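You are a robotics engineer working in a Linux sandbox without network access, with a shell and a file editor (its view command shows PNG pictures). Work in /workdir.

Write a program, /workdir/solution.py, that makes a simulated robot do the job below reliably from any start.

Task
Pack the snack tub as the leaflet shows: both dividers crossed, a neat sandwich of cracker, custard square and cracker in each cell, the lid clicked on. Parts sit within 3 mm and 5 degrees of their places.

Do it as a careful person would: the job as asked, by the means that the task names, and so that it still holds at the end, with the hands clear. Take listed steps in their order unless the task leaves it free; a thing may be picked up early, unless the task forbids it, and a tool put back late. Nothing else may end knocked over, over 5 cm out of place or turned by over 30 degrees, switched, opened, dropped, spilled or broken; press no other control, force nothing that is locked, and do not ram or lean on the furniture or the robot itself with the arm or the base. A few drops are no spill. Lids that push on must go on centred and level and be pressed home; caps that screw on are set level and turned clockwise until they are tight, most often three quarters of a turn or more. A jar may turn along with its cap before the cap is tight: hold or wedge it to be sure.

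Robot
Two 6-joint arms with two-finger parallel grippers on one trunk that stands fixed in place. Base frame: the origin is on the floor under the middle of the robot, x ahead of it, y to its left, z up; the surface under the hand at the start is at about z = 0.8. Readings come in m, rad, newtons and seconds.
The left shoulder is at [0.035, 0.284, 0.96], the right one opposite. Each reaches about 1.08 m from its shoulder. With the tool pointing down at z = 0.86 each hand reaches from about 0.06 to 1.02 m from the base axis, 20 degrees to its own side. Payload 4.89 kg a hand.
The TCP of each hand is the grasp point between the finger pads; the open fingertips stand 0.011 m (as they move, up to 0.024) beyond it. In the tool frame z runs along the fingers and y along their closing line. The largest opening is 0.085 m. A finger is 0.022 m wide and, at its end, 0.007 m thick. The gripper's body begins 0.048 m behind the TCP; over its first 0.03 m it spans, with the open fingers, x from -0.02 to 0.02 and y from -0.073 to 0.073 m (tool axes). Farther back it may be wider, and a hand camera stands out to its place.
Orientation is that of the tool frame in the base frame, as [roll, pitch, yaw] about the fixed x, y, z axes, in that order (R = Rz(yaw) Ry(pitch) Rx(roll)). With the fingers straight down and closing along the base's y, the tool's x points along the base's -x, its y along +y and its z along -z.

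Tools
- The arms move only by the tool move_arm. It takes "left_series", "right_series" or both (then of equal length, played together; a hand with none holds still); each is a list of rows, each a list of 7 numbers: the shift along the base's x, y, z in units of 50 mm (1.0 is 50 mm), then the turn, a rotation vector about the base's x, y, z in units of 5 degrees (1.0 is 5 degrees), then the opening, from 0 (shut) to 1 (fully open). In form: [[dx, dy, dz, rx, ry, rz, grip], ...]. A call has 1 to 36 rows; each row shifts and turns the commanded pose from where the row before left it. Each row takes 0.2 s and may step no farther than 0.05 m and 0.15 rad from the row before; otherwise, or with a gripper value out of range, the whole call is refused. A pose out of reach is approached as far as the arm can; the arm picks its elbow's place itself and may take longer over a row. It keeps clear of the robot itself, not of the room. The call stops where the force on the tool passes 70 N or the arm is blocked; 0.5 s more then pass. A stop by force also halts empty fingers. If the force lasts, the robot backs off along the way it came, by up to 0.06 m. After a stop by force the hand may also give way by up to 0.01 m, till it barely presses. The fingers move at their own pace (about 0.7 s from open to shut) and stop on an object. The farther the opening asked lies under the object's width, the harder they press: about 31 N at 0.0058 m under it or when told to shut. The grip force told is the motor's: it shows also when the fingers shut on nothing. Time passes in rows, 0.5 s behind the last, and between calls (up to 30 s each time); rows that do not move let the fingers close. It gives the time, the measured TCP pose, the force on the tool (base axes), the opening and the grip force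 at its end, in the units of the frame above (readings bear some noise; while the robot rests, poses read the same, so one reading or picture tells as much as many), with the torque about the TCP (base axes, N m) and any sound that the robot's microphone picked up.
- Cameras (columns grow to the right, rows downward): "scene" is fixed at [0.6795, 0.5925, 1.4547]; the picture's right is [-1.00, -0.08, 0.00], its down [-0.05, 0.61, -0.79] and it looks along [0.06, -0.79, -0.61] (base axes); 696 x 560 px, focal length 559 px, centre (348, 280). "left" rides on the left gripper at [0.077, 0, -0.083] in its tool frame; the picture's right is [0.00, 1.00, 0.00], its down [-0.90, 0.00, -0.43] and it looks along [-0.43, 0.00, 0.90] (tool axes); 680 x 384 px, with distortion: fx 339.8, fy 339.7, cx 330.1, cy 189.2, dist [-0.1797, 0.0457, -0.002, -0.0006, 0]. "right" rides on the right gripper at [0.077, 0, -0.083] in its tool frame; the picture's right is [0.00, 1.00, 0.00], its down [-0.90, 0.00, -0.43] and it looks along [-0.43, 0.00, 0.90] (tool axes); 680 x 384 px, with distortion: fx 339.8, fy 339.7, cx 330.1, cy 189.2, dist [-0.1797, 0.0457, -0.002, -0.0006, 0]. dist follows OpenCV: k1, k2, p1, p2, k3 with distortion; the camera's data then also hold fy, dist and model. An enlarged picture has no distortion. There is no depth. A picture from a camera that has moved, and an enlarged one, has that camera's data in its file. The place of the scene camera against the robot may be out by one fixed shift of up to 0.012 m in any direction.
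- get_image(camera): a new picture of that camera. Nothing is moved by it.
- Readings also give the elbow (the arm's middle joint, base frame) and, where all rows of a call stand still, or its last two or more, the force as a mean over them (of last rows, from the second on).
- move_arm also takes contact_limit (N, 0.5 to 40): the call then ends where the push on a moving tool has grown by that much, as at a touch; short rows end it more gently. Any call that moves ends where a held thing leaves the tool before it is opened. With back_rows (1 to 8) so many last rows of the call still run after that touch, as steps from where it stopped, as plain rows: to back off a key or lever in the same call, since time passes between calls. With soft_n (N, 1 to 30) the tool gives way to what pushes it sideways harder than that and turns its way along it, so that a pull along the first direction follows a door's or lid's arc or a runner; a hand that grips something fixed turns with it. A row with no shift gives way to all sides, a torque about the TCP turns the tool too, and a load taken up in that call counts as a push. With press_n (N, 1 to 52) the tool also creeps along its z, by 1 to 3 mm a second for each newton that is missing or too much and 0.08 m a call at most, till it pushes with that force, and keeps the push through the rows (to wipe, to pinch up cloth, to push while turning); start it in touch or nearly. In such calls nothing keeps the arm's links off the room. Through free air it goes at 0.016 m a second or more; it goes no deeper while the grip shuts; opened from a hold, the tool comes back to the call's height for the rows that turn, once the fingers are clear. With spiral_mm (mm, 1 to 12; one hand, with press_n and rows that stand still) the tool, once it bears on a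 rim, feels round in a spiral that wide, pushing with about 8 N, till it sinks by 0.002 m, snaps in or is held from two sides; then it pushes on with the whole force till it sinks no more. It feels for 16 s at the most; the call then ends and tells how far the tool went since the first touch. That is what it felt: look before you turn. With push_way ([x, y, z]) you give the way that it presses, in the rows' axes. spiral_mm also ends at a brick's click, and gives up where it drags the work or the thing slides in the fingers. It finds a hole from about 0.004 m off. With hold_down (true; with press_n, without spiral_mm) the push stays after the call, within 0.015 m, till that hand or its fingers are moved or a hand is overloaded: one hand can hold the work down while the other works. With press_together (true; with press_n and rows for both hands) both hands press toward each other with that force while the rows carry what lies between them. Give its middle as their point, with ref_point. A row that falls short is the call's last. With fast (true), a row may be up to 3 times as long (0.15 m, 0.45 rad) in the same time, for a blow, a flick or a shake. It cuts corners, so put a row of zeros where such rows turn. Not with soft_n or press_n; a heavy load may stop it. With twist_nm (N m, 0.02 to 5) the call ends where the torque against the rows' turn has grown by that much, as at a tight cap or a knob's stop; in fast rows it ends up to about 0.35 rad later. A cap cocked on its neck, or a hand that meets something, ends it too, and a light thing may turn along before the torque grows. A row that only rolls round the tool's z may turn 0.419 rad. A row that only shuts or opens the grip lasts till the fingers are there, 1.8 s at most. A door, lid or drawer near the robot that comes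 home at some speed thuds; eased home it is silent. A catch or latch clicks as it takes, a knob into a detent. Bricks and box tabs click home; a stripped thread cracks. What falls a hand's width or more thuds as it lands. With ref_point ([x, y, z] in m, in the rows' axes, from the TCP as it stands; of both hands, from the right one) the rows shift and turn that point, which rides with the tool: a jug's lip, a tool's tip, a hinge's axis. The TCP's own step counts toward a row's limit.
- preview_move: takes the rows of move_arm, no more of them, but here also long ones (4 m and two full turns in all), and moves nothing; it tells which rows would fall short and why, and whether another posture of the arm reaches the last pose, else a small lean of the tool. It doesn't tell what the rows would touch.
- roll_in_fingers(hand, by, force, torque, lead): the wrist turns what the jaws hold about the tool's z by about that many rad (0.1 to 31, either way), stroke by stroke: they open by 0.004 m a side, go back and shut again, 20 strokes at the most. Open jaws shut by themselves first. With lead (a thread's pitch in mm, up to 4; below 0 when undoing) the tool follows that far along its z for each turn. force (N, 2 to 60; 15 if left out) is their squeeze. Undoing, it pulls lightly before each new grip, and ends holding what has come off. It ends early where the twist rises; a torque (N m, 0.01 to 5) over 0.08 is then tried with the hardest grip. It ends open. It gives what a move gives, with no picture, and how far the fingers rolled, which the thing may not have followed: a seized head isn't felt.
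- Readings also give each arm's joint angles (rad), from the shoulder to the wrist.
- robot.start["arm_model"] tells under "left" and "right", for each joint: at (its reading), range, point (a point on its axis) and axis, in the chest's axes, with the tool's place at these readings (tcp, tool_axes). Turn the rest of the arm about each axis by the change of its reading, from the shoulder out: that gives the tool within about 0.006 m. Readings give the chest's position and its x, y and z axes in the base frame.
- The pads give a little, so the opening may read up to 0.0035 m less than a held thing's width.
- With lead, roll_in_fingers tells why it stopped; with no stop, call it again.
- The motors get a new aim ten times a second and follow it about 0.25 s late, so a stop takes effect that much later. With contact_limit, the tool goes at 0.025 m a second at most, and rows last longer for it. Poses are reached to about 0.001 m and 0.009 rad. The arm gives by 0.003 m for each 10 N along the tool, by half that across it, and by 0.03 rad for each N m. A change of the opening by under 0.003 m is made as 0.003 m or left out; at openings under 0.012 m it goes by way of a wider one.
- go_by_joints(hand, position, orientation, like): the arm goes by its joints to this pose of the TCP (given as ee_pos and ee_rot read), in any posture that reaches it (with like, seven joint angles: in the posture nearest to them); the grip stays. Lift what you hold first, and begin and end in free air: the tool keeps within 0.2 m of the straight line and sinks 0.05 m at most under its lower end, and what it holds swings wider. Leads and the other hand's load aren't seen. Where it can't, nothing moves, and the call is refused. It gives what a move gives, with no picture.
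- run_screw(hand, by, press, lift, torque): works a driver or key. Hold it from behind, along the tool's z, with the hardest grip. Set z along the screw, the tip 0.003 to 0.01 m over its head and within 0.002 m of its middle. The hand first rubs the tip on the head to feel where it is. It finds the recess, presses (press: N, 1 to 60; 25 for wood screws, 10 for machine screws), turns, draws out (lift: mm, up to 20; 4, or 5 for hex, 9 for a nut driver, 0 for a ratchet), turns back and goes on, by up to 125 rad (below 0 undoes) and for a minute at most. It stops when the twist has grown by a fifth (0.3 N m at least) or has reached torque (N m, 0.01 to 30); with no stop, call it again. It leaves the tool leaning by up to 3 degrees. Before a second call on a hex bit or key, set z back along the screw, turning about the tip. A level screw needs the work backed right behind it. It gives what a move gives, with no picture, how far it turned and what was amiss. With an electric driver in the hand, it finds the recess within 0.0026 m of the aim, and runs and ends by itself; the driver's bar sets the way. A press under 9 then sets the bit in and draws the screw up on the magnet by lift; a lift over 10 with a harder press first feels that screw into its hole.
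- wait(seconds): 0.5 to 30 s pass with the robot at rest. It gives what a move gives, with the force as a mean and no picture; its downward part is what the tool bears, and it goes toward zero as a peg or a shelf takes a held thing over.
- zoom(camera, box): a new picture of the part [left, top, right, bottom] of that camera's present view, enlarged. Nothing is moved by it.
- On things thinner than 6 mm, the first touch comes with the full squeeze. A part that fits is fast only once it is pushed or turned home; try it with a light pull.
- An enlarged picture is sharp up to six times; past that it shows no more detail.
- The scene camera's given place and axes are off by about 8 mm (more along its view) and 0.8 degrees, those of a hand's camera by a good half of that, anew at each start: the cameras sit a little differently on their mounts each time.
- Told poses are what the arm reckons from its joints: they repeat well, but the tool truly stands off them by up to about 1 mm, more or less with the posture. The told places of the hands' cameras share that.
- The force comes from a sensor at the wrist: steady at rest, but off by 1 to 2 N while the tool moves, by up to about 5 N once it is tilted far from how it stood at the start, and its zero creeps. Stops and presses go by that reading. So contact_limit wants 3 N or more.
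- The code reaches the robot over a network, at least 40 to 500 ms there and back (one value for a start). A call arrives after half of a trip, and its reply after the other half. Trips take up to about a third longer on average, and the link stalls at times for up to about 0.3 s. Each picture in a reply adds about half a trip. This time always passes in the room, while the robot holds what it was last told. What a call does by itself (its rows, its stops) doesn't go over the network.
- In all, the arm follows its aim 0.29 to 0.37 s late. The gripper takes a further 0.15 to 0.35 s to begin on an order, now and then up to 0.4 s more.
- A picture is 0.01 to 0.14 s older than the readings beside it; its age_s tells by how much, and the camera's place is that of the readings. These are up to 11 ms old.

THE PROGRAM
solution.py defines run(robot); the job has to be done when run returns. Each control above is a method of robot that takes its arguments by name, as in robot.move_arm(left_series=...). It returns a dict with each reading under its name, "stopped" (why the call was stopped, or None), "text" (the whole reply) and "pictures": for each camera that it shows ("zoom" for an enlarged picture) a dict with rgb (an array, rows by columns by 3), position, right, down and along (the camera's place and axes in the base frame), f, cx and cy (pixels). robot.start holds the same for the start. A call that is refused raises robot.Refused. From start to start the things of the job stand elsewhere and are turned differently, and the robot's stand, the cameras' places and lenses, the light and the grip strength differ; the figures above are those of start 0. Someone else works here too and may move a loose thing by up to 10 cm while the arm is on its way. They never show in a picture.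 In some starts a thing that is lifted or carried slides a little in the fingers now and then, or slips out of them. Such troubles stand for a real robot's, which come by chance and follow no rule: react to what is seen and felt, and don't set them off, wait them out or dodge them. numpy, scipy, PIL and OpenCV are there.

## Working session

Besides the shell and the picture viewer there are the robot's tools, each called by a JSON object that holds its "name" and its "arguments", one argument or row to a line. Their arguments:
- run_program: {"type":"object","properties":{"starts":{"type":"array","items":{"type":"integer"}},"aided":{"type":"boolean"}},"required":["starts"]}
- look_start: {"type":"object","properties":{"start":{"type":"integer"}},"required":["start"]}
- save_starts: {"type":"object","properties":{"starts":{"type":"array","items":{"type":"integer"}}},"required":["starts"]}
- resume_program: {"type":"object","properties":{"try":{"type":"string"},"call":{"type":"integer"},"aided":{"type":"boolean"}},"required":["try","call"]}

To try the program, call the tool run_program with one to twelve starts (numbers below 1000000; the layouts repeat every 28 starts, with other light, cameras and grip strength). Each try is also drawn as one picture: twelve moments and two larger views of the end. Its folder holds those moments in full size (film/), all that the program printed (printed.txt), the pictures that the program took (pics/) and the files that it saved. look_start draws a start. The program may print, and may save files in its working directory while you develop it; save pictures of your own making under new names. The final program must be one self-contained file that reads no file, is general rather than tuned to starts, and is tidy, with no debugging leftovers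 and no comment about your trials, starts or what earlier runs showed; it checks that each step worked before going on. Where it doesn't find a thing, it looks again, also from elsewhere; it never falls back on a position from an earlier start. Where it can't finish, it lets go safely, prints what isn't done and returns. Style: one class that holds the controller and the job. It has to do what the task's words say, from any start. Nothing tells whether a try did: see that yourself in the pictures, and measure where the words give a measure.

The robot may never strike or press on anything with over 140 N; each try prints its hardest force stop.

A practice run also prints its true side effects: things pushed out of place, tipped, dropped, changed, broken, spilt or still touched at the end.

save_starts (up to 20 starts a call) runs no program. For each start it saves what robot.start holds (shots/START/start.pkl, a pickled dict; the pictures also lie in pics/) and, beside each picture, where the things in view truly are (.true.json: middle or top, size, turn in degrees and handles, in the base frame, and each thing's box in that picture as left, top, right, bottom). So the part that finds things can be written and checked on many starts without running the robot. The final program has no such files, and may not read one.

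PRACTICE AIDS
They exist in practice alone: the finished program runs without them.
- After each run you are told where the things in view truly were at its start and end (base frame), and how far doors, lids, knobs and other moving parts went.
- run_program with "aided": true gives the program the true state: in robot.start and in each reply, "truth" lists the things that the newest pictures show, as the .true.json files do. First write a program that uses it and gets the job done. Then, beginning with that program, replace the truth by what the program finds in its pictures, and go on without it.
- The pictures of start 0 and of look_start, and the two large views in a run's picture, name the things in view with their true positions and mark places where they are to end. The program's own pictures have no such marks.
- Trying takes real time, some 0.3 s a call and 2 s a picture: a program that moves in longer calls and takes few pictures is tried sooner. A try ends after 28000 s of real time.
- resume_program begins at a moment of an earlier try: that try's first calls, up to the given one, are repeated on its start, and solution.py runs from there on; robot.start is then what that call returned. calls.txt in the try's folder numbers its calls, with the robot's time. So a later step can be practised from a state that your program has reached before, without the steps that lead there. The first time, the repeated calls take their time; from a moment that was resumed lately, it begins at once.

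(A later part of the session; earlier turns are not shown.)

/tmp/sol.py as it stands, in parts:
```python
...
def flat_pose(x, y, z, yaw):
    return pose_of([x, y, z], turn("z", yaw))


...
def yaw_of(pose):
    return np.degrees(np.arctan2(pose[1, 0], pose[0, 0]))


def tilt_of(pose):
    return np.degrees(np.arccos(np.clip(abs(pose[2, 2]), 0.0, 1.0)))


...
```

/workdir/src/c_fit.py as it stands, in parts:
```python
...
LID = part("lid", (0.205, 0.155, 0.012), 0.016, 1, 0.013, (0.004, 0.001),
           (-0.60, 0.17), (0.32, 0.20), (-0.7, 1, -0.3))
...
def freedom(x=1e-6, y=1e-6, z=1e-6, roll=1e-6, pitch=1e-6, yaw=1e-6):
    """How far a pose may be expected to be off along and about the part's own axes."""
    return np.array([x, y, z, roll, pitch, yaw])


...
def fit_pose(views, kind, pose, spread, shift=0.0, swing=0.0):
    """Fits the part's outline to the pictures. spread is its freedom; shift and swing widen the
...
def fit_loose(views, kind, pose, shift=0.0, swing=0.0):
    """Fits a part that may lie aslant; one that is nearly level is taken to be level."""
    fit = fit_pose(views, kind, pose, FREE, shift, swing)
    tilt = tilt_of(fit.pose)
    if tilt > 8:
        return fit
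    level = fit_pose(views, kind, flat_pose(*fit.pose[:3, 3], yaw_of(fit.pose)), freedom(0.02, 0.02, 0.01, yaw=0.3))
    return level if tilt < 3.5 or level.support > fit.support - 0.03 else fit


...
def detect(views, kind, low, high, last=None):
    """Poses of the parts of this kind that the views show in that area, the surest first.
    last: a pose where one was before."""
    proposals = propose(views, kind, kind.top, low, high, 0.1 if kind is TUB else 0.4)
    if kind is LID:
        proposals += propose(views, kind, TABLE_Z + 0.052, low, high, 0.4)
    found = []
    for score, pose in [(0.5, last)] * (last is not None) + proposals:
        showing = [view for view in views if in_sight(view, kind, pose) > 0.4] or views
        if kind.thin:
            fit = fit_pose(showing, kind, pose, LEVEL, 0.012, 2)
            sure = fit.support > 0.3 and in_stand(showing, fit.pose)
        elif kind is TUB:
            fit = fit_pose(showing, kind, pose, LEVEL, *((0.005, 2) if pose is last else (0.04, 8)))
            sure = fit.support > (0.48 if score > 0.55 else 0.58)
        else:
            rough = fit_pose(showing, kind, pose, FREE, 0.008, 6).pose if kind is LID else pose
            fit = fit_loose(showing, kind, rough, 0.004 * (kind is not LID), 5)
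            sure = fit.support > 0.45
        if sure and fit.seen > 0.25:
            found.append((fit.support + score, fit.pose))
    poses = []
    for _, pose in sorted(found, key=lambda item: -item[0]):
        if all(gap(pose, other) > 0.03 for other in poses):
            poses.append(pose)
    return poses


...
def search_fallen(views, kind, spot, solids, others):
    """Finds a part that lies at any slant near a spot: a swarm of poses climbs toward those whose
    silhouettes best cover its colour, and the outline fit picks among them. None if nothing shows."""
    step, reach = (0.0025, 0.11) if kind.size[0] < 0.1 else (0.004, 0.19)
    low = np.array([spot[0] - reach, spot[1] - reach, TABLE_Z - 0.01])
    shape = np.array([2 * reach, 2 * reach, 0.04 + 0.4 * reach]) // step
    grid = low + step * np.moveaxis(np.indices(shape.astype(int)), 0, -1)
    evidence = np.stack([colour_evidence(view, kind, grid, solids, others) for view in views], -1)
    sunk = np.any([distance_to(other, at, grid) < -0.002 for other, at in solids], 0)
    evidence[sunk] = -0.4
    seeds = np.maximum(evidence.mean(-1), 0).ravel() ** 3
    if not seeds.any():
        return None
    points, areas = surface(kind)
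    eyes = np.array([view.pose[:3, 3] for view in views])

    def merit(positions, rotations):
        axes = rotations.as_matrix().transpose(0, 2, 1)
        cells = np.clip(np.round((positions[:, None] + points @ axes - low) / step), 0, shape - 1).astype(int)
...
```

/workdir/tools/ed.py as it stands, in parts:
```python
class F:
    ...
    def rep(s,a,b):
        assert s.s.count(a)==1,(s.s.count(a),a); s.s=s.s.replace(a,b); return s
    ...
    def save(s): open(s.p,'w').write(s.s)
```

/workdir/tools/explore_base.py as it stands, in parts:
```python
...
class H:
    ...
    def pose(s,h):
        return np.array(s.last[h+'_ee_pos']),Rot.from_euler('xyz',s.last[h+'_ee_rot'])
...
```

```bash
cd /workdir; sed -n 330,600p src/e_job.py
```

```text
        boxes += [(SLAT, rack @ pose_of([x, 0, 0])) for rack in self.fixture(RACK) for x in SLAT_PLACES]
        return [TABLE] + [(other, at) for other, at in boxes if gap(at, pose) < 0.15 + other.size[0] / 2 + kind.size[0] / 2]

    # ------------------------------------------------------------ handling

    def choose_grasp(self, hand, kind, pose, goal, rough=False):
        """The best grasp that reaches both the part and its goal, with the part's turn for it."""
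        solids = self.solids(kind, pose)
        beside = [(other, at) for other, at in solids if top_of(other, at) > pose[2, 3] - kind.size[2] / 2 + 0.003]
        least, choice = np.inf, None
        for hold in sorted(grasps(kind, rough), key=lambda hold: hold.cost):
            if hold.cost > least:
                break
            ends = [end @ hold.tool for end in turns_of(goal, 180) if reaches(hand, self.hover(kind, end) @ hold.tool)]
            if not ends or rough and min(clearance(end, hold.ready, self.solids(kind, goal)) for end in ends) < -0.001:
                continue
            for start in turns_of(pose, kind.period):
                tool = start @ hold.tool
                if not reaches(hand, shifted(tool, 0.012 * UP)) or tilt_of(tool) > STEEPEST_TOOL:
                    continue
                if min(clearance(tool, opening, solids) for opening in (hold.ready, hold.width)) < -0.0005:
                    continue
                cost = hold.cost + min(abs(tool_yaw(end) - tool_yaw(tool)) for end in ends) / 200
                cost += 600 * max(0.005 - clearance(tool, hold.ready, beside), 0.0) + max(tilt_of(tool) - 20, 0) / 10
                cost += 2 * sum((abs(twist_between(tool, failed)) < [0.004] * 3 + [0.12] * 3).all() for failed in self.failed_grasps)
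                if kind.thin:
                    cost += 0.6 * (tool[:2, 0] @ (self.tub - pose)[:2, 3] < 0)
                if cost < least:
                    least, choice = cost, (start, hold)
        return choice

    def hover(self, kind, goal):
        """Where a part waits over its goal: clear of the rim if that goal is in the tub."""
        if kind is not TUB and flat_gap(kind, goal, TUB, self.tub) < 0:
            return over_rim(kind, goal)
        return shifted(goal, 0.008 * UP)

    def grip(self, hand, kind, hold):
        """Closes on a part. Soft food is closed on from near by, and no harder than it takes to hold it."""
        for squeeze in hold.squeezes:
            if kind is CUSTARD:
                self.set_opening(hand, squeeze + 0.0032)
            width = self.set_opening(hand, squeeze)
            if self.reply[hand + "_gripper_force"] > 1.4:
                break
        if abs(width - hold.width + 0.001) > 0.004 or not self.holds(hand):
            raise LookupError(f"the fingers closed to {width * 1000:.0f} mm on the {kind.name}")

    def pick(self, hand, kind, views, pose, hold):
        """Takes a measured part, checking on the way down that it is still there."""
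        arm = self.hands[hand]
        arm.opening = hold.ready
        self.failed_grasps.append(pose @ hold.tool)
        self.stray = self.stray if kind is TUB else pose
        for height in (0.035, 0.006 + kind.size[2] / 2 if kind.period == 90.0 else 0.020):
            tool = pose @ hold.tool @ pose_of([0, 0, -height])
            if height > 0.03:
                self.travel(hand, tool, max(TRAVEL_Z, top_of(kind, pose) + 0.045))
            else:
                self.move(hand, tool, step=0.005, contact_limit=4)
            view = self.look(hand)
            if fit_pose([view], kind, pose, freedom(0.003, 0.003, yaw=0.03)).support < 0.55:
                raise LookupError(f"the {kind.name} has moved")
            views = views + [view]
            pose = (fit_pose(views, kind, pose, LEVEL) if kind.thin or kind is TUB else fit_loose(views, kind, pose)).pose
        tool = pose @ hold.tool
        self.move(hand, tool @ pose_of([0, 0, -height]))
        if not self.glide(hand, tool, step=0.003, contact_limit=5) and (inverse(self.tool(hand)) @ tool)[2, 3] > 0.0035:
            raise LookupError(f"the fingers met something on their way to the {kind.name}")
        self.grip(hand, kind, hold)
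        centred = inverse(hold.tool)
        centred[[0, 2], 3] = (inverse(self.tool(hand)) @ pose)[[0, 2], 3]
        arm.load = SimpleNamespace(kind=kind, pose=centred, hold=hold, origin=pose)
        if kind is not TUB:
            self.known[kind.name] = [other for other in self.known[kind.name] if gap(other, pose) > 0.02]
        self.move(hand, shifted(self.tool(hand), (0.006 if kind is TUB else 0.014) * UP), step=0.005)
        if not self.holds(hand):
            raise LookupError(f"the {kind.name} slipped out of the fingers")
        self.failed_grasps.pop()
        self.look(hand)

    def tool_for(self, hand, goal):
        """The tool pose that sets the held part at the goal, or at its half turn if that is handier."""
        load, yaw = self.hands[hand].load, tool_yaw(self.tool(hand))
        tools = [end @ inverse(load.pose) for end in turns_of(goal, 180)]
        rise = self.hover(load.kind, goal)[:3, 3] - goal[:3, 3]

        def cost(tool):
            excess = max(span(hand, tool[:3, 3] + rise, tool[:3, :3]) - LONGEST_SPAN, 0.0)
            return abs(tool_yaw(tool) - yaw) + 1e5 * excess + 1e4 * (abs(tool_yaw(tool)) > WIDEST_YAW + 5)

        return min(tools, key=cost)

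    def carry(self, hand, goal):
        """Brings the held part over its goal, no higher than what is in its way asks."""
        load = self.hands[hand].load
        kind = load.kind
        end = shifted(self.tool_for(hand, goal), (self.hover(kind, goal) - goal)[:3, 3])
        legs = [shifted(end, shift) for shift in way_in(kind, self.tool(hand) @ load.pose, goal, self.tub)]
        for leg in legs + [end]:
            tool = self.tool(hand)
            start, swing = tool @ load.pose, tool_yaw(leg) - tool_yaw(tool)
            way = [flat_pose(*(start + share * (leg @ load.pose - start))[:3, 3], yaw_of(start) + share * swing)
                   for share in np.linspace(0, 1, 12)]
            tops = [top_of(other, at) for other, at in self.obstacles(kind, start)
                    if any(flat_gap(kind, pose, other, at) < (0.004 if kind is TUB else 0.03) for pose in way)]
            margin = 0.006 if kind is TUB else 0.021 if kind.thin else 0.012
            height = max(tops + [TABLE_Z]) + margin + tool[2, 3] - underside(kind, start)
            if leg is not end or kind.thin:
                leg = shifted(leg, (max(height, tool[2, 3]) - leg[2, 3]) * UP)
            self.travel(hand, leg, height, step=0.025)

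    def line_up(self, hand, place):
        """Holds the part over its place in the tub till a view shows the two in line."""
        load = self.hands[hand].load
        for attempt in range(8):
            view = self.look(hand)
            if not self.track_tub(hand, view):
                self.carry(hand, self.tub @ place)
                continue
            if load.kind.thin:
                load.pose = load.pose @ pose_of([end_offset(view, load.kind, self.tool(hand) @ load.pose), 0, 0])
            goal = self.tub @ place
            tool = shifted(self.tool_for(hand, goal), (self.hover(load.kind, goal) - goal)[:3, 3])
            miss = abs(twist_between(self.tool(hand), tool) / RESOLUTION)
            if np.delete(miss, 2).max() < 0.6 + 0.1 * attempt and miss[2] < 2:
                return
            self.move(hand, tool, step=0.005)
        raise LookupError(f"the {load.kind.name} doesn't come into line with the tub")

    def height_over(self, hand, goal):
        return (self.tool(hand) @ self.hands[hand].load.pose - goal)[2, 3]

    def feel(self, hand, depth=0.0):
        """Goes down that far and rests; gives the upward force and the pitching torque at the wrist."""
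        if not self.play(hand, [np.array([0, 0, -depth, 0, 0, 0])] + [np.zeros(6)] * 4):
            raise LookupError("the arm was stopped: " + str(self.reply["stopped"]))
        axes = self.tool(hand)[:3, :3]
        force, torque = self.reply[hand + "_wrist_force"] @ axes, self.reply[hand + "_torque"] @ axes
        return np.array([self.reply[hand + "_mean force"][2], torque[1] + WRIST_SENSOR * force[0]])

    def sink(self, hand, depth, force_limit=TOUCH_FORCE, torque_limit=np.inf):
        """Feels its way down by millimetres, that far at most. Once the held part comes to bear,
        it stops and gives the rise in force and torque; else it gives None."""
        free = [self.feel(hand), self.feel(hand)]
        for _ in range(round(depth / RESOLUTION[2])):
            for down in (RESOLUTION[2], 0.0):
                felt = self.feel(hand, down)
                force, torque = felt - np.median(free, 0)
                if force < force_limit and abs(torque) < torque_limit:
                    free.append(felt)
                    break
            else:
                return force, torque
        return None

    def work_in(self, hand, goal, low_enough):
        """Lowers the held part toward its goal; True if it got low enough. Where it catches, it is
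        lifted a little and set over. The torque tells which end of a divider has caught."""
        load = self.hands[hand].load
        half, thin = load.kind.size[0] / 2, load.kind.thin
        goal = self.tool_for(hand, goal) @ load.pose
        aim, misses, nudges = np.zeros(3), {1: [], -1: []}, iter(np.diff([(0, 0, 0)] + NUDGES, axis=0))
        for _ in NUDGES:
            depth = self.height_over(hand, goal) - low_enough + (0.002 if thin else 0.009)
            bearing = self.sink(hand, depth, torque_limit=TOUCH_TORQUE if thin else np.inf)
            height = self.height_over(hand, goal)
            if bearing is None or height < low_enough:
                return True
            force, torque = bearing
            ends = (1, -1) if abs(torque) < 0.03 * force else (-1,) if torque > 0 else (1,)
            print("  caught at", round(height, 4), round(force, 1), round(torque, 3), (aim * 1e3).round(1))
            if thin and abs(height - RIB_HEIGHT) < 0.004:
                for end in ends:
                    misses[end].append(apply(inverse(goal) @ self.tool(hand) @ load.pose, [end * half, 0, 0])[1])
                    aim[end] = next_offset(misses[end])
            elif thin and height > RIB_HEIGHT and len(ends) == 1:
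                aim[0] -= 0.0005 * ends[0]
            else:
                aim += next(nudges)
            aside = flat_pose(aim[0], (aim[1] + aim[-1]) / 2, height + 0.003, np.degrees((aim[1] - aim[-1]) / (2 * half)))
            lifted = shifted(self.tool(hand), 0.003 * UP)
            self.move(hand, lifted, lifted, goal @ aside @ inverse(load.pose), step=0.001)
        return False

    def let_go(self, hand, opening):
        """Opens the fingers, and notes where the part that they held was last."""
        arm = self.hands[hand]
        if arm.load and arm.load.kind is not TUB:
            x, y, z = (self.tool(hand) @ arm.load.pose)[:3, 3]
            self.stray = flat_pose(x, y, min(z, TABLE_Z + 0.02), 0)
        arm.load = None
        self.set_opening(hand, opening)

    def release(self, hand):
        """Lets go and lifts the fingers straight out."""
        arm = self.hands[hand]
        self.let_go(hand, arm.load.hold.release)
        tool = self.tool(hand)
        self.move(hand, shifted(tool, 0.012 * UP), step=0.004)
        self.move(hand, shifted(tool, max(TRAVEL_Z - tool[2, 3], 0.03) * UP), step=0.012)

    def set_down(self, hand, goal):
        """Puts the held part on the table, the rack or the stand."""
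        kind = self.hands[hand].load.kind
        self.carry(hand, goal)
        self.look(hand)
        if kind.thin:
            self.work_in(hand, goal, 0.004)
        self.glide(hand, self.tool_for(hand, goal), step=0.002, contact_limit=4)
        self.release(hand)
        self.known[kind.name] = [goal] + self.known[kind.name][:kind.count - 1]

    def drag(self, hand, twist, depth):
        """Keeps the fingertips pressed lightly on a part, that far down at most, and takes it along."""
        count = int(np.ceil(np.max(abs(twist) / RESOLUTION / [1, 1, 1, 1, 1, 3])))
        free, lowest = self.feel(hand)[0], self.tool(hand)[2, 3] - depth
        for _ in range(count + 1):
            while self.feel(hand)[0] - free < TOUCH_FORCE and self.tool(hand)[2, 3] > lowest:
                self.feel(hand, RESOLUTION[2])
            self.play(hand, [twist / count])
        self.feel(hand)

    def nudge(self, hand, kind, pose):
        """Brings food that lies askew in the tub to the middle of its cell: by its high edge if
        it leans and the fingers get behind that, else by its top. Gives what was dragged along under it."""
        leans = tilt_of(pose) > 10
        downhill = pose[:3, 2] * [1, 1, 0] / np.sin(np.radians(tilt_of(pose))) if leans else np.zeros(3)
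        cell = min((self.tub @ place for _, place in STEPS[2:6]), key=lambda at: gap(at, shifted(pose, 0.02 * downhill)))
        shift, swing = (cell - pose)[:3, 3] * [1, 1, 0], wrap(yaw_of(cell) - yaw_of(pose), kind.period)
        tools = [end @ hold.tool for hold in grasps(kind) for end in turns_of(cell, 180)]
        tool = next((tool for tool in tools if reaches(hand, shifted(tool, 0.04 * UP))), tools[0])
        tool = pose_of([*pose[:2, 3], top_of(kind, pose) + 0.004], turn("z", -swing) @ tool[:3, :3])
        tool = tool @ pose_of([0, 0, -tip_length(NUDGE_OPENING)])
        path = [shifted(tool, -0.0075 * UP - back * downhill) for back in np.arange(0.08, 0, -0.001)]
        behind = next((at for at in path if clearance(at, NUDGE_OPENING, [(kind, pose)]) < 0.004), tool)
        pushes = leans and clearance(behind, NUDGE_OPENING, self.solids(kind, pose)) > 0
        start = behind if pushes else tool
        self.hands[hand].opening = NUDGE_OPENING
        self.failed_grasps, self.stray = [], pose
        self.travel(hand, shifted(start, (TRAVEL_Z + 0.01 - start[2, 3]) * UP))
        self.move(hand, start, step=0.004, contact_limit=4)
        print("Nudge", kind.name, pushes, (shift * 1e3).round(1), round(swing), round(tilt_of(pose)))
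        if pushes:
            self.glide(hand, shifted(start, (max(shift @ downhill, 0.0) + 0.007) * downhill), step=0.002, contact_limit=4)
        else:
            self.drag(hand, np.array([*shift, 0, 0, np.radians(swing)]), 2 * (top_of(kind, pose) - pose[2, 3]) + 0.003)
        self.lift_clear(hand)
        return [(other, place) for other, place in self.packed[2:] if gap(self.tub @ place, cell) < 0.01 and not pushes]

    # ------------------------------------------------------------ the job

    def better_spot(self, tub):
        """A free spot, and a grasp to get the tub there, where the arm reaches its cells with less effort."""
        staying = packing_effort(PACKER, tub, np.zeros((1, 3)))[0]
        if self.packed and np.isfinite(staying):
            return None
        obstacles = self.obstacles(TUB, tub)
        ground = cv2.convexHull(np.float32(np.concatenate([footprint(kind, pose) for kind, pose in obstacles + [(TUB, tub)]])))
        shifts = plane_grid((-0.2, -0.2), (0.2, 0.2), 0.005, 0.0).reshape(-1, 3)
        spots = []
        for angle in range(-90, 90, 5):
            turned = tub @ flat_pose(0, 0, 0, angle)
            costs = packing_effort(PACKER, turned, shifts) + 0.7 + 8 * np.linalg.norm(shifts, axis=1) + abs(angle) / 150
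            spots += [(cost, turned, shift) for cost, shift in zip(costs, shifts) if np.isfinite(cost)]
        for cost, turned, shift in sorted(spots, key=lambda spot: spot[0]):
            if cost > staying:
                return None
            goal = shifted(turned, shift)
            if all(cv2.pointPolygonTest(ground, tuple(corner), True) > -0.01 for corner in footprint(TUB, goal)) \
                    and all(flat_gap(TUB, goal, kind, pose) > (0.016 if kind is CUSTARD else 0.008)
```

```bash
cd /workdir; sed -n 600,850p src/e_job.py; cat tools/x_drop.py; cat tools/devtail.py; cat tools/build.sh
```

```text
                    and all(flat_gap(TUB, goal, kind, pose) > (0.016 if kind is CUSTARD else 0.008)
                            for kind, pose in obstacles if gap(goal, pose) < 0.13 + kind.size[0]):
                choice = self.choose_grasp(PACKER, TUB, tub, goal)
                if choice:
                    return goal, choice
        if not np.isfinite(staying):
            raise LookupError("the tub can't be brought within reach")
        return None

    def make_tub_reachable(self):
        """Shifts and turns the tub, if need be, so that the arm gets to all its cells."""
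        tub, views = self.locate(PACKER, TUB, self.tub)
        spot = self.better_spot(tub)
        if spot:
            goal, choice = spot
            self.pick(PACKER, TUB, views, *choice)
            self.set_down(PACKER, goal)
            self.locate(PACKER, TUB, goal)
        if not self.packed:
            # The far cells come first, so that nothing is carried over a finished layer.
            self.known[TUB.name] = [max(turns_of(self.tub, 180), key=lambda pose: pose[0, 1])]

    def move_to_rack(self, hand, kind, views, pose):
        """Lays a part that can't go straight to its place on the rack, in the packing arm's reach.
        False if this hand has no way to."""
        others = [(other, at) for other, at in self.obstacles(kind, pose) if other is not RACK]
        height = (RACK.size[2] + kind.size[2]) / 2
        if kind is LID:
            spots = [flat_pose(along, 0, height, 0) for along in (0.0, -0.03, 0.03, -0.06, 0.06)]
        else:
            spots = [flat_pose(x, y, height, 90) for x in SLAT_PLACES[:3] for y in (0.035, -0.035)]
        goals = [max(turns_of(rack, 180), key=lambda at: at[1, 0]) @ spot for rack in self.fixture(RACK) for spot in spots]
        for goal in goals:
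            if gap(goal, pose) > 0.01 and all(flat_gap(kind, goal, other, at) > 0.004 for other, at in others):
                choice = self.choose_grasp(hand, kind, pose, goal, rough=True)
                if choice:
                    self.pick(hand, kind, views, *choice)
                    self.set_down(hand, goal)
                    return True
        return False

    def next_guess(self, kind):
        """Where to look for the next part: the one nearest to the tub goes first."""
        known, stray, self.stray = self.known[kind.name], self.stray, None
        if stray is not None and len(known) < self.count_left(kind) and all(gap(stray, pose) > 0.02 for pose in known):
            return stray
        guesses = known or [shifted(stand, 0.014 * UP) for stand in self.fixture(STAND) if kind.thin]
        if not guesses:
            raise LookupError(f"no {kind.name} is in sight")
        return min(guesses, key=lambda pose: flat_gap(kind, pose, TUB, self.tub))

    def sort_out(self, hand, kind, pose):
        """Nudges food in the tub. If that shifts a stack, the food is taken off and the stack is set right."""
        for under, place in self.nudge(hand, kind, pose)[-1:]:
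            pose, views = self.locate(hand, kind, pose)
            if not self.move_to_rack(hand, kind, views, pose):
                raise RuntimeError(f"a {kind.name} is stuck in the tub")
            for _ in range(4):
                tub, views = self.locate(hand, TUB, self.tub)
                pose = fit_loose(views, under, tub @ place, 0.015, 8).pose
                print("Stack", under.name, ((inverse(tub @ place) @ pose)[:3, 3] * 1e3).round(1))
                if is_at(under, pose, tub @ place, 0.6):
                    break
                self.nudge(hand, under, pose)

    def wants_nudge(self, kind, pose, place):
        """Whether food in the tub lies on the floor of its own cell, or has already eluded the fingers."""
        at_home = gap(pose, self.tub @ place) < 0.025 and len(self.packed) < 6
        return at_home or sum(gap(pose, failed) < 0.03 for failed in self.failed_grasps) > 1

    def fetch(self, kind, place):
        """Takes a part of this kind with a hand that can bring it to its place, and names that hand.
        Food that lies askew in the tub may be nudged instead; then no hand is named."""
        for _ in range(3):
            guess = self.next_guess(kind)
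            able = [hand for hand in ARM_BASE if self.choose_grasp(hand, kind, guess, self.tub @ place)]
            nearest = sorted(ARM_BASE, key=lambda hand: np.linalg.norm(guess[:3, 3] - ARM_BASE[hand]) + 0.1 * (hand == HELPER))
            for hand in able + [hand for hand in nearest if hand not in able]:
                self.take_turn(hand)
                if hand == HELPER and hand in able:
                    self.locate(hand, TUB, self.tub)
                guess, views = self.locate(hand, kind, guess)
                choice = (hand == PACKER or hand in able) and self.choose_grasp(hand, kind, guess, self.tub @ place)
                in_tub = kind.period == 90.0 and distance_to(TUB, self.tub, guess[:3, 3]) < 0.005
                if in_tub and self.wants_nudge(kind, guess, place):
                    return self.sort_out(hand, kind, guess)
                if choice:
                    self.pick(hand, kind, views, *choice)
                    return hand
                if not kind.thin and self.move_to_rack(hand, kind, views, guess):
                    break
                if in_tub:
                    return self.sort_out(hand, kind, guess)
            else:
                break
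        raise LookupError(f"the fingers can't get at the {kind.name}")

    def gauge_divider(self, hand, goal):
        """Touches the rim with each end in turn, which shows how the divider hangs in the fingers."""
        load = self.hands[hand].load
        ends = np.array([[way * (load.kind.size[0] / 2 - 0.004), 0, -load.kind.size[2] / 2] for way in (1, -1)])
        level = shifted(self.tool_for(hand, goal), (self.hover(load.kind, goal) - goal)[:3, 3])
        sags, lift = [], 0.016
        for end in ends:
            tool = shifted(level, (level @ load.pose)[:3, 0] * np.sign(end[0]) * 0.008 + lift * UP)
            self.move(hand, shifted(self.tool(hand), (tool - self.tool(hand))[2, 3] * UP), tool, step=0.01)
            if not self.sink(hand, lift + 0.022, 2 * TOUCH_FORCE, TOUCH_TORQUE):
                raise LookupError(f"the {load.kind.name} doesn't meet the rim")
            sags.append(apply(self.tool(hand) @ load.pose, end)[2] - RIM_Z + 0.0003)
            lift = abs(sags[0]) + 0.002
        print("   sags", np.round(sags, 4))
        self.move(hand, shifted(self.tool(hand), (max(sags) - sags[1] + 0.006) * UP), step=0.01)
        pitch = np.degrees((sags[0] - sags[1]) / (2 * ends[0, 0])) * (np.ptp(sags) > 0.002)
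        load.pose = load.pose @ pose_of([0, 0, -np.mean(sags)], turn("y", pitch))

    def insert_divider(self, hand, kind, place):
        """Works the divider into its grooves and pushes it down to the floor."""
        self.carry(hand, self.tub @ place)
        self.gauge_divider(hand, self.tub @ place)
        self.line_up(hand, place)
        goal = self.tub @ place
        if not self.work_in(hand, goal, RIB_HEIGHT - 0.006 if kind is LONG else 0.010):
            raise LookupError(f"the {kind.name} doesn't find its grooves")
        pushed = self.sink(hand, self.height_over(hand, goal) + 0.002, 6.0)
        print("  pushed", pushed, self.height_over(hand, goal))
        if self.height_over(hand, goal) > 0.003:
            raise LookupError(f"the {kind.name} doesn't go down")
        self.release(hand)

    def lay_food(self, hand, kind, place):
        """Lowers the part to its place, but no deeper than the fingers' links clear the rim."""
        self.carry(hand, self.tub @ place)
        self.line_up(hand, place)
        goal = self.tub @ place
        links = apply(self.tool_for(hand, goal), [[x, 0, tip_length(kind.size[1]) - FINGER_DEPTH] for x in (-0.01, 0.01)])
        end = max(RIM_Z - links[:, 2].min(), 0.0)
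        self.move(hand, shifted(self.tool(hand), (0.009 - self.height_over(hand, goal)) * UP), step=0.002, contact_limit=4)
        touched = self.sink(hand, self.height_over(hand, goal) - end)
        print("   touch", touched, round(self.height_over(hand, goal), 4))
        if self.height_over(hand, goal) > max(end + 0.002, 0.004):
            self.stray = goal
            raise LookupError(f"something lies in the {kind.name}'s place")
        self.release(hand)

    def close_lid(self, hand, kind, place):
        """Nests the lid on the rim, presses it home and tries it with a light pull."""
        goal = self.tub @ place
        self.carry(hand, goal)
        for _ in range(2):
            self.look(hand)
            self.move(hand, shifted(self.tool_for(hand, goal), 0.015 * UP), step=0.005)
        bare = self.feel(hand)[0]
        if not self.work_in(hand, goal, 0.005) or self.height_over(hand, goal) < -0.002:
            raise LookupError("the lid doesn't nest on the tub")
        nested = self.tool(hand)
        for _ in range(20):
            force = self.feel(hand, 0.002)[0] - bare
            if "snap" in str(self.reply.get("heard")) or force > 45:
                break
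        print("   pressed", force, self.reply.get("heard"))
        self.move(hand, shifted(nested, 0.002 * UP), step=0.003)
        weight = bare - self.feel(hand)[0]
        print("   weight", weight)
        self.move(hand, shifted(nested, -0.002 * UP), step=0.001)
        if weight < 1.0:
            raise LookupError("the lid hasn't clicked on")
        self.clicked = True
        self.release(hand)

    def sits_right(self, kind, place):
        """Looks into the tub: True if the part is at its place. Else any that lies there is listed as loose."""
        before = self.tub
        self.take_turn(PACKER)
        if kind is LID:
            off = inverse(self.tub @ place) @ self.locate(PACKER, LID, self.tub @ place)[0] if self.clicked else None
            if off is not None: print("Lid off", (off[:3, 3] * 1e3).round(1), round(tilt_of(off), 1))
            return self.clicked and abs(off[2, 3]) < 0.004 and tilt_of(off) < 2
        tub, views = self.locate(PACKER, TUB, self.tub)
        goal = tub @ place
        if kind.thin:
            fit = fit_pose(views, kind, goal, freedom(y=0.005, z=0.003, pitch=0.03, yaw=0.05))
            found = [fit.pose] if fit.support > 0.6 else []
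        else:
            found = self.notice(views, kind, tub[:2, 3] - 0.12, tub[:2, 3] + 0.12)
        for pose in found:
            off = inverse(goal) @ pose
            if gap(pose, goal) < 0.02:
                print(kind.name, place[:2, 3], "off", (off[:3, 3] * 1e3).round(1), round(wrap(yaw_of(off), kind.period), 1),
                      round(tilt_of(off), 1), "tub moved", ((inverse(before) @ self.tub)[:2, 3] * 1e3).round(1))
            if is_at(kind, pose, goal):
                self.stray = None
                self.known[kind.name] = [other for other in self.known[kind.name] if other is not pose]
                return True
        return False

    def holds(self, hand):
        return self.reply[hand + "_gripper_force"] > 0.7 and self.reply[hand + "_gripper_width"] > 0.001

    def empty_hands(self):
        """Puts back what a hand still holds and lifts both hands clear."""
        for hand, arm in self.hands.items():
            if arm.load and self.holds(hand):
                self.lift_clear(hand, TRAVEL_Z + 0.015, 0.004)
                self.set_down(hand, arm.load.origin)
            else:
                self.let_go(hand, min(self.reply[hand + "_gripper_width"] + 0.004 * self.holds(hand), MAX_OPENING))
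                self.lift_clear(hand)

    def pack(self, kind, place):
        """One step of the leaflet, tried again till the part is seen to sit right."""
        put = self.insert_divider if kind.thin else self.close_lid if kind is LID else self.lay_food
        for attempt in range(ATTEMPTS):
            try:
                if attempt or not self.packed:
                    self.empty_hands()
                    self.survey(attempt)
                    self.make_tub_reachable()
                if attempt and self.sits_right(kind, place):
                    return
                hand = self.fetch(kind, place)
                if hand:
                    put(hand, kind, place)
                if self.sits_right(kind, place):
                    return
                print(f"Looking again: the {kind.name} doesn't sit right.")
            except LookupError as trouble:
                print(f"Looking again: {trouble}.")
        raise RuntimeError(f"the {kind.name} could not be put in its place")

    def give_up(self, reason):
        """Lets go safely and tells what is left to do."""
        for step in (self.empty_hands, self.empty_hands, lambda: self.park(PACKER)):
            with suppress(LookupError, self.robot.Refused):
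                step()
        left = ", ".join(kind.name for kind, _ in STEPS[len(self.packed):])
        print(f"Stopped: {reason}. Not packed: {left or 'nothing'}.")

    def run(self):
        try:
            for kind, place in STEPS:
                self.pack(kind, place)
                self.packed.append((kind, place))
            self.park(PACKER)
        except (RuntimeError, LookupError, self.robot.Refused) as reason:
            self.give_up(reason)
        else:
            print("The tub is packed and its lid is on.")


def run(robot):
    SnackPacker(robot).run()
DROP=dict(kinds=('cracker','custard square','lid'),chance=0.6,near=0.6,seed=1)
def experiment(robot):
    """the whole job, with parts let fall on purpose somewhere along their way"""
    P=SnackPacker(robot); rng=np.random.default_rng(int(abs(robot.start['right_ee_pos'][0])*1e5)+DROP.get('seed',0)); play=P.play; S=SimpleNamespace(step=-1,left=None)
    carry=P.carry
    def staged(hand,goal):
        load=P.hands[hand].load
        if S.step!=len(P.packed) and load.kind.name in DROP['kinds'] and flat_gap(load.kind,goal,TUB,P.tub)<0:
            S.step=len(P.packed)
            if rng.random()<DROP['chance']:
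                far=gap(P.tool(hand)@load.pose,goal); S.goal=goal
                S.left=rng.uniform(0.004,min(0.14,far)) if rng.random()<DROP['near'] else rng.uniform(0.004,far)
        try: carry(hand,goal)
        finally: S.left=None
    def dropping(hand,rows,**o):
        arm=P.hands[hand]
        if S.left is not None and arm.load:
            at=arm.tool
            for k,row in enumerate(rows):
                at=twisted(at,row)
                if gap(at@arm.load.pose,S.goal)<S.left:
                    share=rng.random(); play(hand,list(rows[:k])+[row*share],**o); arm.opening=min(arm.load.hold.width+0.012,MAX_OPENING)
                    play(hand,[row*0.3]*2); play(hand,[np.zeros(6)]); S.left=None
                    print('DROP',len(P.packed),arm.load.kind.name,(apply(inverse(P.tub),(arm.tool@arm.load.pose)[:3,3])*1e3).round())
                    raise LookupError('staged')
        return play(hand,rows,**o)
    P.carry=staged; P.play=dropping
    P.run()


# ---- development harness ----
import pickle as _pk, traceback as _tb, time as _time
_LOG = []
_print0, _OUT = print, []
def print(*a, **k):
    line = ' '.join(map(str, a)); _OUT.append('%d %s' % (len(_LOG) - 1, line))
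    if line[:1].isupper() or line.startswith('  File') or globals().get('LOUD'): _print0(len(_LOG) - 1, line.replace('the commanded pose is now the measured one', '')[:150])
class _Recorder:
    def __init__(self, robot):
        self._r, self.start, self.Refused = robot, robot.start, robot.Refused
        _LOG.append(dict(call='start', args={}, reply=robot.start, notes=[]))
    def __getattr__(self, name):
        fn = getattr(self._r, name)
        def call(**kw):
            reply = fn(**kw)
            import sys
            f, st = sys._getframe(1), []
            while f:
                if 'self' in f.f_locals and f.f_code.co_name not in ('call', 'play', 'glide', 'wrapped'): st.append(f.f_code.co_name)
                f = f.f_back
            _LOG.append(dict(call=name, args=kw, reply=reply, stack=st[::-1], notes=[]))
            return reply
        return call
_fit0, _view0 = fit_pose, make_view
def make_view(*a, **k):
    v = _view0(*a, **k); v.index = len(_LOG) - 1; return v
def fit_pose(views, kind, pose, freedom, shift=0.0, swing=0.0):
    import sys
    r = _fit0(views, kind, pose, freedom, shift, swing)
    if _LOG: _LOG[-1]['notes'].append(dict(by=sys._getframe(1).f_code.co_name, kind=kind.name, views=[v.index for v in views], prior=pose, freedom=freedom, shift=shift, swing=swing, pose=r.pose, support=r.support, seen=r.seen, strength=r.strength, growth=r.growth))
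    return r
_look0 = SnackPacker.look
def _look(self, hand):
    n = len(_LOG); arm = self.hands[hand]
    try: return _look0(self, hand)
    finally:
        if len(_LOG) > n: _LOG[n]['state'] = dict(seat=arm.seat, rise=arm.rise, white=arm.white, width=self.reply[hand + '_gripper_width'], load=None if not arm.load else (arm.load.kind.name, arm.load.pose, arm.load.hold.tool), known={k: list(v) for k, v in self.known.items()}, fixtures=[(k.name, p) for k, p in self.fixtures.values()])
SnackPacker.look = _look
_run0 = run
def run(robot):
    try:
        (globals().get('experiment') or _run0)(_Recorder(robot))
    except Exception:
        _print0(*[l for l in _tb.format_exc().splitlines() if l.startswith("  File") or not l.startswith(" ")][-3:], sep="\n")
    finally:
        open('out.txt', 'w').write('\n'.join(_OUT) + '\n')
        with open('log.pkl', 'wb') as f: _pk.dump(_LOG, f)
#!/bin/bash
# build.sh [final|dev] [experiment.py]
cd /workdir
cat src/[a-e]_*.py > /tmp/sol.py
[ "$1" != final ] && cat tools/devtail.py $2 >> /tmp/sol.py
python3 -c "exec(open('/tmp/sol.py').read())" && cp /tmp/sol.py solution.py && wc -l solution.py
```

```bash
cd /workdir/tools; cat ed.py; cat dbg.py | head -80; sed -n '/^10[5-9][0-9] /p' ../runs/037_start1/out.txt | head -40; ls ../runs | tail -8
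```

```text
class F:
    def __init__(s,p): s.p='/workdir/src/'+p; s.s=open(s.p).read()
    def rep(s,a,b):
        assert s.s.count(a)==1,(s.s.count(a),a); s.s=s.s.replace(a,b); return s
    def swap(s,start,end,new):
        assert s.s.count(start)==1,(s.s.count(start),start)
        a=s.s.index(start); b=s.s.index(end,a) if end else len(s.s); s.s=s.s[:a]+new+s.s[b:]; return s
    def save(s): open(s.p,'w').write(s.s)
"""dbg.py run [list a b | show i j k ...]"""
import sys; sys.path.insert(0,'/workdir/tools')
from data import *
exec(libs('a','b','c','d')); G=globals()
KINDS={k.name:k for k in (TUB,LID,CRACKER,CUSTARD,LONG,SHORT)}
TN={'tub':'snack tub','lid':'snack tub lid','cracker':'plain cracker'}
def getview(L,i):
    e=L[i]; st=e['state']; h=e['args']['camera']
    v=make_view(e['reply']['pictures'][h],np.eye(4) if st['seat'] is None else st['seat'],st['rise']); v.rgb/=st['white']
    v.tool=v.told@inverse(CAMERA); hide_fingers(v,v.tool,st['width'],5); v.index=i; return v
def truth_err(L,i,kind,pose):
    T=[t for t in (L[i]['reply'].get('truth') or []) if t['name']==TN.get(kind,kind)]
    if not T: return ''
    t=min(T,key=lambda t:np.linalg.norm(np.array(t['centre'])-pose[:3,3])); c=np.array(t['centre'])
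    if kind=='lid': c[2]-=0.008
    return 'err %s y%.0f t%.0f/%.0f'%(((pose[:3,3]-c)*1e3).round(1),wrap(yaw_of(pose)-t['yaw'],KINDS[kind].period),tilt_of(pose),t['tilt'])
def listing(L,a,b,moves=True):
    for i in range(a,min(b,len(L))):
        e=L[i]; r=e['reply']
        if e['call']=='move_arm':
            h='right' if 'right_series' in e['args'] else 'left'
            if moves or r['stopped']: print(i,'/'.join(e['stack'][-3:]),len(e['args'][h+'_series']),np.array(r[h+'_ee_pos']),'F',r[h+'_wrist_force'],'w %.1f %.1fN'%(r[h+'_gripper_width']*1e3,r[h+'_gripper_force']),(r['stopped'] or '')[:70])
        elif e['call']=='get_image':
            print(i,'IMG','/'.join(e['stack'][-3:-1]))
            for n in e['notes']:
                if n['by']!='detect' or len(e['notes'])<5: print('     ',n['by'],n['kind'],'sup %.2f str %.2f seen %.2f g%.1f'%(n['support'],n.get('strength',0),n['seen'],n.get('growth',0)*1e3),n['pose'][:3,3],'%.2f'%yaw_of(n['pose']),truth_err(L,i,n['kind'],n['pose']))
def show(L,ids,out='a.png',cols=2,scale=1):
    ids=[next(j for j in range(i,len(L)) if 'state' in L[j]) for i in ids]
    ims=[]
    for i in ids:
        v=getview(L,i); fits=[(KINDS[n['kind']],n['pose']) for e in L[i:i+2] for n in e['notes'] if i in n['views']]
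        ims.append(draw(G,v,fits))
    sheet(ims,out,cols,scale,ids)
def moved(L,thr=0.0025):
    last={}
    for i,e in enumerate(L):
        for t in (e['reply'].get('truth') or []):
            c=np.array(t['centre']); l=last.setdefault(t['name'],[])
            if l and min(np.linalg.norm(c-o) for o in l[-8:])>thr and not e.get('state',{}).get('load',None): print(i,'/'.join(e.get('stack',[])[-4:-2]),t['name'],c,t['yaw'],t['tilt'])
            if not l or min(np.linalg.norm(c-o) for o in l)>thr: l.append(c)
if __name__=='__main__':
    L=load(sys.argv[1]); n=[int(x) for x in sys.argv[3:]]
    if sys.argv[2]=='list': listing(L,*n)
    elif sys.argv[2]=='fits': listing(L,*n,moves=False)
    elif sys.argv[2]=='moved': moved(L)
    else: show(L,n)
1090 Looking again: the fingers closed to 50 mm on the custard square.
033_start1
034_start4
035_start4
036_start4
037_start1
037_start12
037_start3
037_start6
```

```bash
cd /workdir/tools; python3 dbg.py 037_start1 list 1055 1092 | cut -c1-190; grep -n "^10[0-9][0-9] " ../runs/037_start1/out.txt
```

```text
1055 look_round/travel/move 25 [ 0.7994 -0.0131  0.9584] F [0.5, -0.8, 1.3] w 85.3 0.0N 
1056 IMG look_round/_look
      fit_loose custard square sup 0.79 str 0.71 seen 1.00 g0.1 [0.841  0.0255 0.8137] -2.52 err [-1.  -0.5 -1.3] y0 t4/0
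      fit_loose custard square sup 0.72 str 0.65 seen 1.00 g-0.1 [0.8409 0.0254 0.8155] -3.15 err [-1.1 -0.6  0.5] y-0 t0/0
      fit_loose custard square sup 0.96 str 0.88 seen 0.88 g0.2 [ 0.8346 -0.0712  0.813 ] -3.14 err [-1.4  0.8 -2. ] y-0 t2/0
      fit_loose custard square sup 0.98 str 0.89 seen 0.88 g0.1 [ 0.8346 -0.0711  0.8134] -2.97 err [-1.4  0.9 -1.6] y0 t0/0
      fit_loose custard square sup 0.89 str 0.65 seen 0.62 g-0.1 [0.6962 0.0439 0.8148] 10.07 err [-0.8 -0.1  0.8] y-2 t13/13
1057 look_round/travel/move 7 [0.6883 0.0604 0.9017] F [0.2, -0.9, 1.4] w 85.3 0.2N 
1058 IMG look_round/_look
1059 look_round/travel/move 25 [0.7107 0.0307 0.9013] F [-0.9, -0.4, -0.6] w 85.3 0.0N 
1060 IMG look_round/_look
      fit_loose custard square sup 1.00 str 0.88 seen 1.00 g0.2 [0.6962 0.0444 0.8129] 9.98 err [-0.8  0.4 -1.1] y-2 t12/13
      fit_loose custard square sup 0.69 str 0.45 seen 0.75 g0.0 [0.8292 0.0266 0.814 ] -3.35 err [-12.8   0.6  -1. ] y-0 t1/0
      fit_loose custard square sup 0.69 str 0.45 seen 0.75 g-0.0 [0.8291 0.0266 0.8138] -3.10 err [-12.9   0.6  -1.2] y-0 t0/0
      locate custard square sup 1.00 str 0.88 seen 1.00 g0.2 [0.6962 0.0444 0.8129] 9.98 err [-0.8  0.4 -1.1] y-2 t12/13
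1061 park/travel/move 21 [ 0.4597 -0.5004  1.0792] F [-0.7, 0.4, 0.6] w 85.3 0.1N 
1062 look_round/travel/move 17 [0.707  0.0563 0.8971] F [2.1, 0.8, -0.7] w 85.3 0.0N 
1063 IMG look_round/_look
1064 look_round/travel/move 25 [0.6891 0.0255 0.8984] F [-0.2, 0.2, -0.3] w 85.3 0.0N 
1065 IMG look_round/_look
      fit_loose custard square sup 0.99 str 0.85 seen 1.00 g-0.1 [0.6971 0.0447 0.8152] 9.76 err [0.1 0.7 1.2] y-2 t13/13
      fit_loose custard square sup 0.59 str 0.36 seen 0.70 g-0.0 [ 0.8238 -0.0711  0.8141] 86.63 err [-12.2   0.9  -0.9] y-0 t0/0
      fit_loose custard square sup 0.59 str 0.36 seen 0.70 g-0.0 [ 0.8238 -0.0711  0.8142] 86.58 err [-12.2   0.9  -0.8] y-0 t0/0
      fit_loose custard square sup 0.37 str 0.29 seen 0.88 g0.0 [0.8216 0.027  0.8145] 86.15 err [-20.4   1.   -0.5] y-1 t4/0
      fit_loose custard square sup 0.34 str 0.27 seen 0.84 g0.0 [0.8204 0.027  0.8148] 86.48 err [-21.6   1.   -0.2] y-1 t0/0
      locate custard square sup 0.99 str 0.85 seen 1.00 g-0.1 [0.6971 0.0447 0.8152] 9.76 err [0.1 0.7 1.2] y-2 t13/13
1066 pick/travel/move 21 [0.6802 0.0499 0.8732] F [1.0, 0.2, -0.4] w 65.1 0.0N 
1067 IMG pick/_look
      pick custard square sup 0.98 str 0.85 seen 1.00 g-0.1 [0.6968 0.0444 0.8153] 9.68 err [-0.2  0.4  1.3] y-2 t13/13
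      fit_loose custard square sup 0.98 str 0.85 seen 1.00 g0.0 [0.6971 0.0446 0.8149] 9.72 err [0.1 0.6 0.9] y-2 t13/13
1068 move_to_rack/pick/move 6 [0.6793 0.0469 0.8504] F [1.5, 0.3, -0.2] w 65.1 0.0N 
1069 IMG pick/_look
      pick custard square sup 0.79 str 0.72 seen 1.00 g-0.2 [0.6973 0.0445 0.8149] 9.64 err [0.3 0.5 0.9] y-2 t13/13
      fit_loose custard square sup 0.99 str 0.86 seen 1.00 g0.0 [0.6971 0.0445 0.8143] 9.82 err [0.1 0.5 0.3] y-2 t13/13
1070 move_to_rack/pick/move 2 [0.6795 0.0456 0.8494] F [1.3, 1.0, -0.7] w 65.1 0.0N 
1071 fetch/move_to_rack/pick 6 [0.6787 0.0441 0.8376] F [0.9, 0.7, 2.2] w 65.1 0.1N 
1072 pick/grip/set_opening 1 [0.6785 0.0445 0.8387] F [1.4, 1.5, 2.7] w 58.9 1.2N 
1073 pick/grip/set_opening 1 [0.6783 0.0443 0.8391] F [0.9, 0.4, 4.6] w 56.4 0.9N 
1074 pick/grip/set_opening 1 [0.6783 0.0442 0.8395] F [2.2, 0.6, -0.4] w 59.2 0.1N 
1075 pick/grip/set_opening 1 [0.6783 0.044  0.8407] F [2.2, 0.2, 0.9] w 54.2 0.6N stopped in row 1 (left hand): the held thing left the tool; the comman
1076 pick/grip/set_opening 1 [0.6784 0.044  0.8408] F [2.2, 0.1, 1.1] w 54.2 0.7N 
1077 pick/grip/set_opening 1 [0.6783 0.0441 0.8405] F [1.5, 0.0, -0.4] w 57.7 0.1N 
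1078 pick/grip/set_opening 1 [0.6783 0.0442 0.8408] F [2.1, 0.1, 0.3] w 54.9 0.0N 
1079 pick/grip/set_opening 1 [0.6783 0.0442 0.8398] F [2.0, 0.6, -0.6] w 57.7 0.1N 
1080 pick/grip/set_opening 1 [0.6783 0.0442 0.8405] F [2.0, 0.0, 2.0] w 53.9 0.8N 
1081 pick/grip/set_opening 1 [0.6784 0.0442 0.8406] F [1.4, 0.9, -0.8] w 57.3 0.1N 
1082 pick/grip/set_opening 1 [0.6786 0.0442 0.8409] F [1.4, 0.5, 1.8] w 53.6 0.1N 
1083 pick/grip/set_opening 1 [0.6784 0.0442 0.8401] F [1.4, 0.6, -0.2] w 56.4 0.1N 
1084 pick/grip/set_opening 1 [0.6786 0.044  0.8412] F [2.2, -0.6, 1.3] w 52.1 1.2N 
1085 pick/grip/set_opening 1 [0.6786 0.0438 0.8403] F [1.2, 0.1, -0.5] w 56.1 0.1N 
1086 pick/grip/set_opening 1 [0.6785 0.0438 0.841 ] F [1.4, 0.0, 1.0] w 53.3 1.2N 
1087 pick/grip/set_opening 1 [0.6784 0.044  0.8405] F [1.7, -0.1, 1.8] w 53.9 0.3N 
1088 pick/grip/set_opening 1 [0.6786 0.044  0.8414] F [1.6, -0.3, 1.9] w 51.2 0.9N 
1089 pick/grip/set_opening 1 [0.6786 0.044  0.8407] F [1.7, 0.7, 0.5] w 54.2 0.1N 
1090 pick/grip/set_opening 1 [0.6783 0.0439 0.8415] F [1.8, 0.3, 2.9] w 49.9 1.7N 
1091 empty_hands/let_go/set_opening 1 [ 0.4598 -0.5004  1.0792] F [-0.2, 0.1, 0.5] w 85.3 0.0N 
42:1004    touch None 0.0003
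43:1011 custard square [0.0485 0.036 ] off [-0.6  0.1 -1.3] 0.1 0.0 tub moved [0.  0.1]
44:1030 DROP 8 custard square [-49. -95.  40.]
45:1030 Looking again: staged.
46:1090 Looking again: the fingers closed to 50 mm on the custard square.
```

```bash
cd /workdir/tools; cat > /tmp/e1.py <<'EOF'
from ed import *
c=F('c_fit.py')
c.rep('''    tilt = tilt_of(fit.pose)
    if tilt > 8:
        return fit
    level = fit_pose(views, kind, flat_pose(*fit.pose[:3, 3], yaw_of(fit.pose)), freedom(0.02, 0.02, 0.01, yaw=0.3))
    return level if tilt < 3.5 or level.support > fit.support - 0.03 else fit
''','''    sag = np.sin(np.radians(tilt_of(fit.pose))) * kind.size[0] / 2
    if sag > 0.0042:
        return fit
    level = fit_pose(views, kind, flat_pose(*fit.pose[:3, 3], yaw_of(fit.pose)), freedom(0.02, 0.02, 0.01, yaw=0.3))
    return level if sag < 0.0019 or level.support > fit.support - 0.03 else fit
''')
c.rep('''            sure = fit.support > 0.45
''','''            sure = fit.support > 0.45 and (kind is LID or score + fit.strength > 1.0)
''')
c.rep('''    evidence[sunk] = -0.4
''','''    evidence[sunk] = evidence[:, :, -1] = -0.4
''')
c.save()
EOF
PYTHONPATH=. python3 /tmp/e1.py; grep -n "fallen\|Looking\|DROP\|Nudge" ../runs/037_start3/out.txt | cut -c1-150 | tail -50
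```

```text
1:55 Looking again: the tub is not in sight.
19:518 DROP 6 custard square [-49.  19.  40.]
20:518 Looking again: staged.
22:550 Nudge custard square False [-4.2 -6.2 -0. ] 0 0
24:603 Nudge cracker False [ 5.2  2.7 -0. ] 0 0
26:636 Looking again: the custard square doesn't sit right.
27:677 Looking again: the arm was stopped: stopped in row 7 (right hand): the held thing left the tool; the commanded pose is now the measured one.
28:695 Looking again: the tub is not in sight.
29:713 Looking again: the tub is not in sight.
30:731 Looking again: the tub is not in sight.
31:749 Looking again: the tub is not in sight.
32:767 Looking again: the tub is not in sight.
33:785 Looking again: the tub is not in sight.
34:803 Looking again: the tub is not in sight.
35:821 Looking again: the tub is not in sight.
36:839 Looking again: the tub is not in sight.
```

```bash
cd /workdir/tools; python3 dbg.py 037_start3 fits 678 696 | cut -c1-170 | head -30; python3 dbg.py 037_start3 show 684 686 689 691 693 695; cat t_sur2.py t_sur2b.py surveys.py
```

```text
684 IMG scan/_look
686 IMG scan/_look
689 IMG scan/_look
691 IMG scan/_look
693 IMG scan/_look
695 IMG scan/_look
from dbg import *
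BENCH=(np.array([0.45,-0.80]),np.array([1.08,0.45]))
def one(s):
    views=[getview(s['L'],i) for i in s['L']]; out=[]
    def true(kind): return [t for t in s['truth'] if t['name']==TN.get(kind.name,kind.name)]
    T=true(TUB)[0]; tub=flat_pose(*T['centre'],T['yaw'])
    for kind in (TUB,LID,CRACKER,CUSTARD):
        C=[np.array(t['centre']) for t in true(kind) if kind is TUB or distance_to(TUB,tub,np.array(t['centre']))>0.012]; hit=set()
        for sc,p in propose(views,kind,kind.top,*BENCH,0.08 if kind is TUB else 0.3):
            sh=[v for v in views if in_sight(v,kind,p)>0.4] or views
            if kind is TUB: f=fit_pose(sh,kind,p,LEVEL,0.04,8)
            else:
                rough=fit_pose(sh,kind,p,FREE,0.008,6).pose if kind is LID else p
                f=fit_loose(sh,kind,rough,0.004*(kind is not LID),5)
            d=[np.linalg.norm(f.pose[:2,3]-c[:2]) for c in C]; ok=bool(d) and min(d)<0.03
            if ok: hit.add(int(np.argmin(d)))
            out.append((s['run'],s['at'],kind.name,ok,sc,f.support,f.strength,f.seen,len(sh),*f.pose[:3,3],tilt_of(f.pose),min(d) if d else 1))
        for k,c in enumerate(C):
            if k not in hit: out.append((s['run'],s['at'],kind.name,'miss',0,0,0,0,0,*c,0,0))
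        if kind is TUB:
            for v in views: hide_part(v,TUB,tub,4)
    return out
if __name__=='__main__':
    S=pickle.load(open('/tmp/surveys.pkl','rb'))
    from multiprocessing import Pool
    pickle.dump(sum(Pool(2).map(one,S,1),[]),open('/tmp/sur2.pkl','wb'))
import pickle,numpy as np
R=pickle.load(open('/tmp/sur2.pkl','rb')); np.set_printoptions(precision=2,suppress=True,linewidth=160)
for k in ('tub','lid','cracker','custard square'):
    T=[r for r in R if r[2]==k and str(r[3])=='True']; A=np.array([r[4:] for r in T])
    print('==',k,len(T),'pct 0,2,10,50: score',np.percentile(A[:,0],[0,2,10,50]),'sup',np.percentile(A[:,1],[0,2,10,50]),'str',np.percentile(A[:,2],[0,2,10,50]))
    f=lambda r:print('  ',r[0],r[1],r[3],np.array(r[4:]))
    for r in sorted(T,key=lambda r:r[4]+r[5])[:4]: f(r)
    for r in sorted([r for r in R if r[2]==k and str(r[3])=='False'],key=lambda r:-r[4]-r[5])[:7]: f(r)
    for r in [r for r in R if r[2]==k and str(r[3])=='miss'][:5]: f(r)
"""collects all logged surveys into one pickle"""
from dbg import *
import os
out=[]
for run in sorted(os.listdir('../runs')):
    if run<'018' or not os.path.exists(f'../runs/{run}/log.pkl'): continue
    L=load(run); ids=[i for i,e in enumerate(L) if 'state' in e and 'scan' in e['stack'] and 'calibrate' not in e['stack']]
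    seen=0
    for k in range(0,len(ids)-5,6):
        S=ids[k:k+6]
        if L[S[0]]['state']['seat'] is None or np.allclose(L[S[0]]['state']['seat'],np.eye(4)): continue
        T=[]
        for i in S:
            for t in L[i]['reply'].get('truth') or []:
                if 'centre' in t and not any(o['name']==t['name'] and np.linalg.norm(np.subtract(o['centre'],t['centre']))<0.003 for o in T): T.append(t)
        if not T: continue
        seen+=1
        if seen>1 and (run<'026' or seen%3!=2): continue
        out.append(dict(run=run,at=S[-1],L={i:{k:L[i][k] for k in ('state','args','reply')} for i in S},truth=T))
pickle.dump(out,open('/tmp/surveys.pkl','wb')); print(len(out))
```

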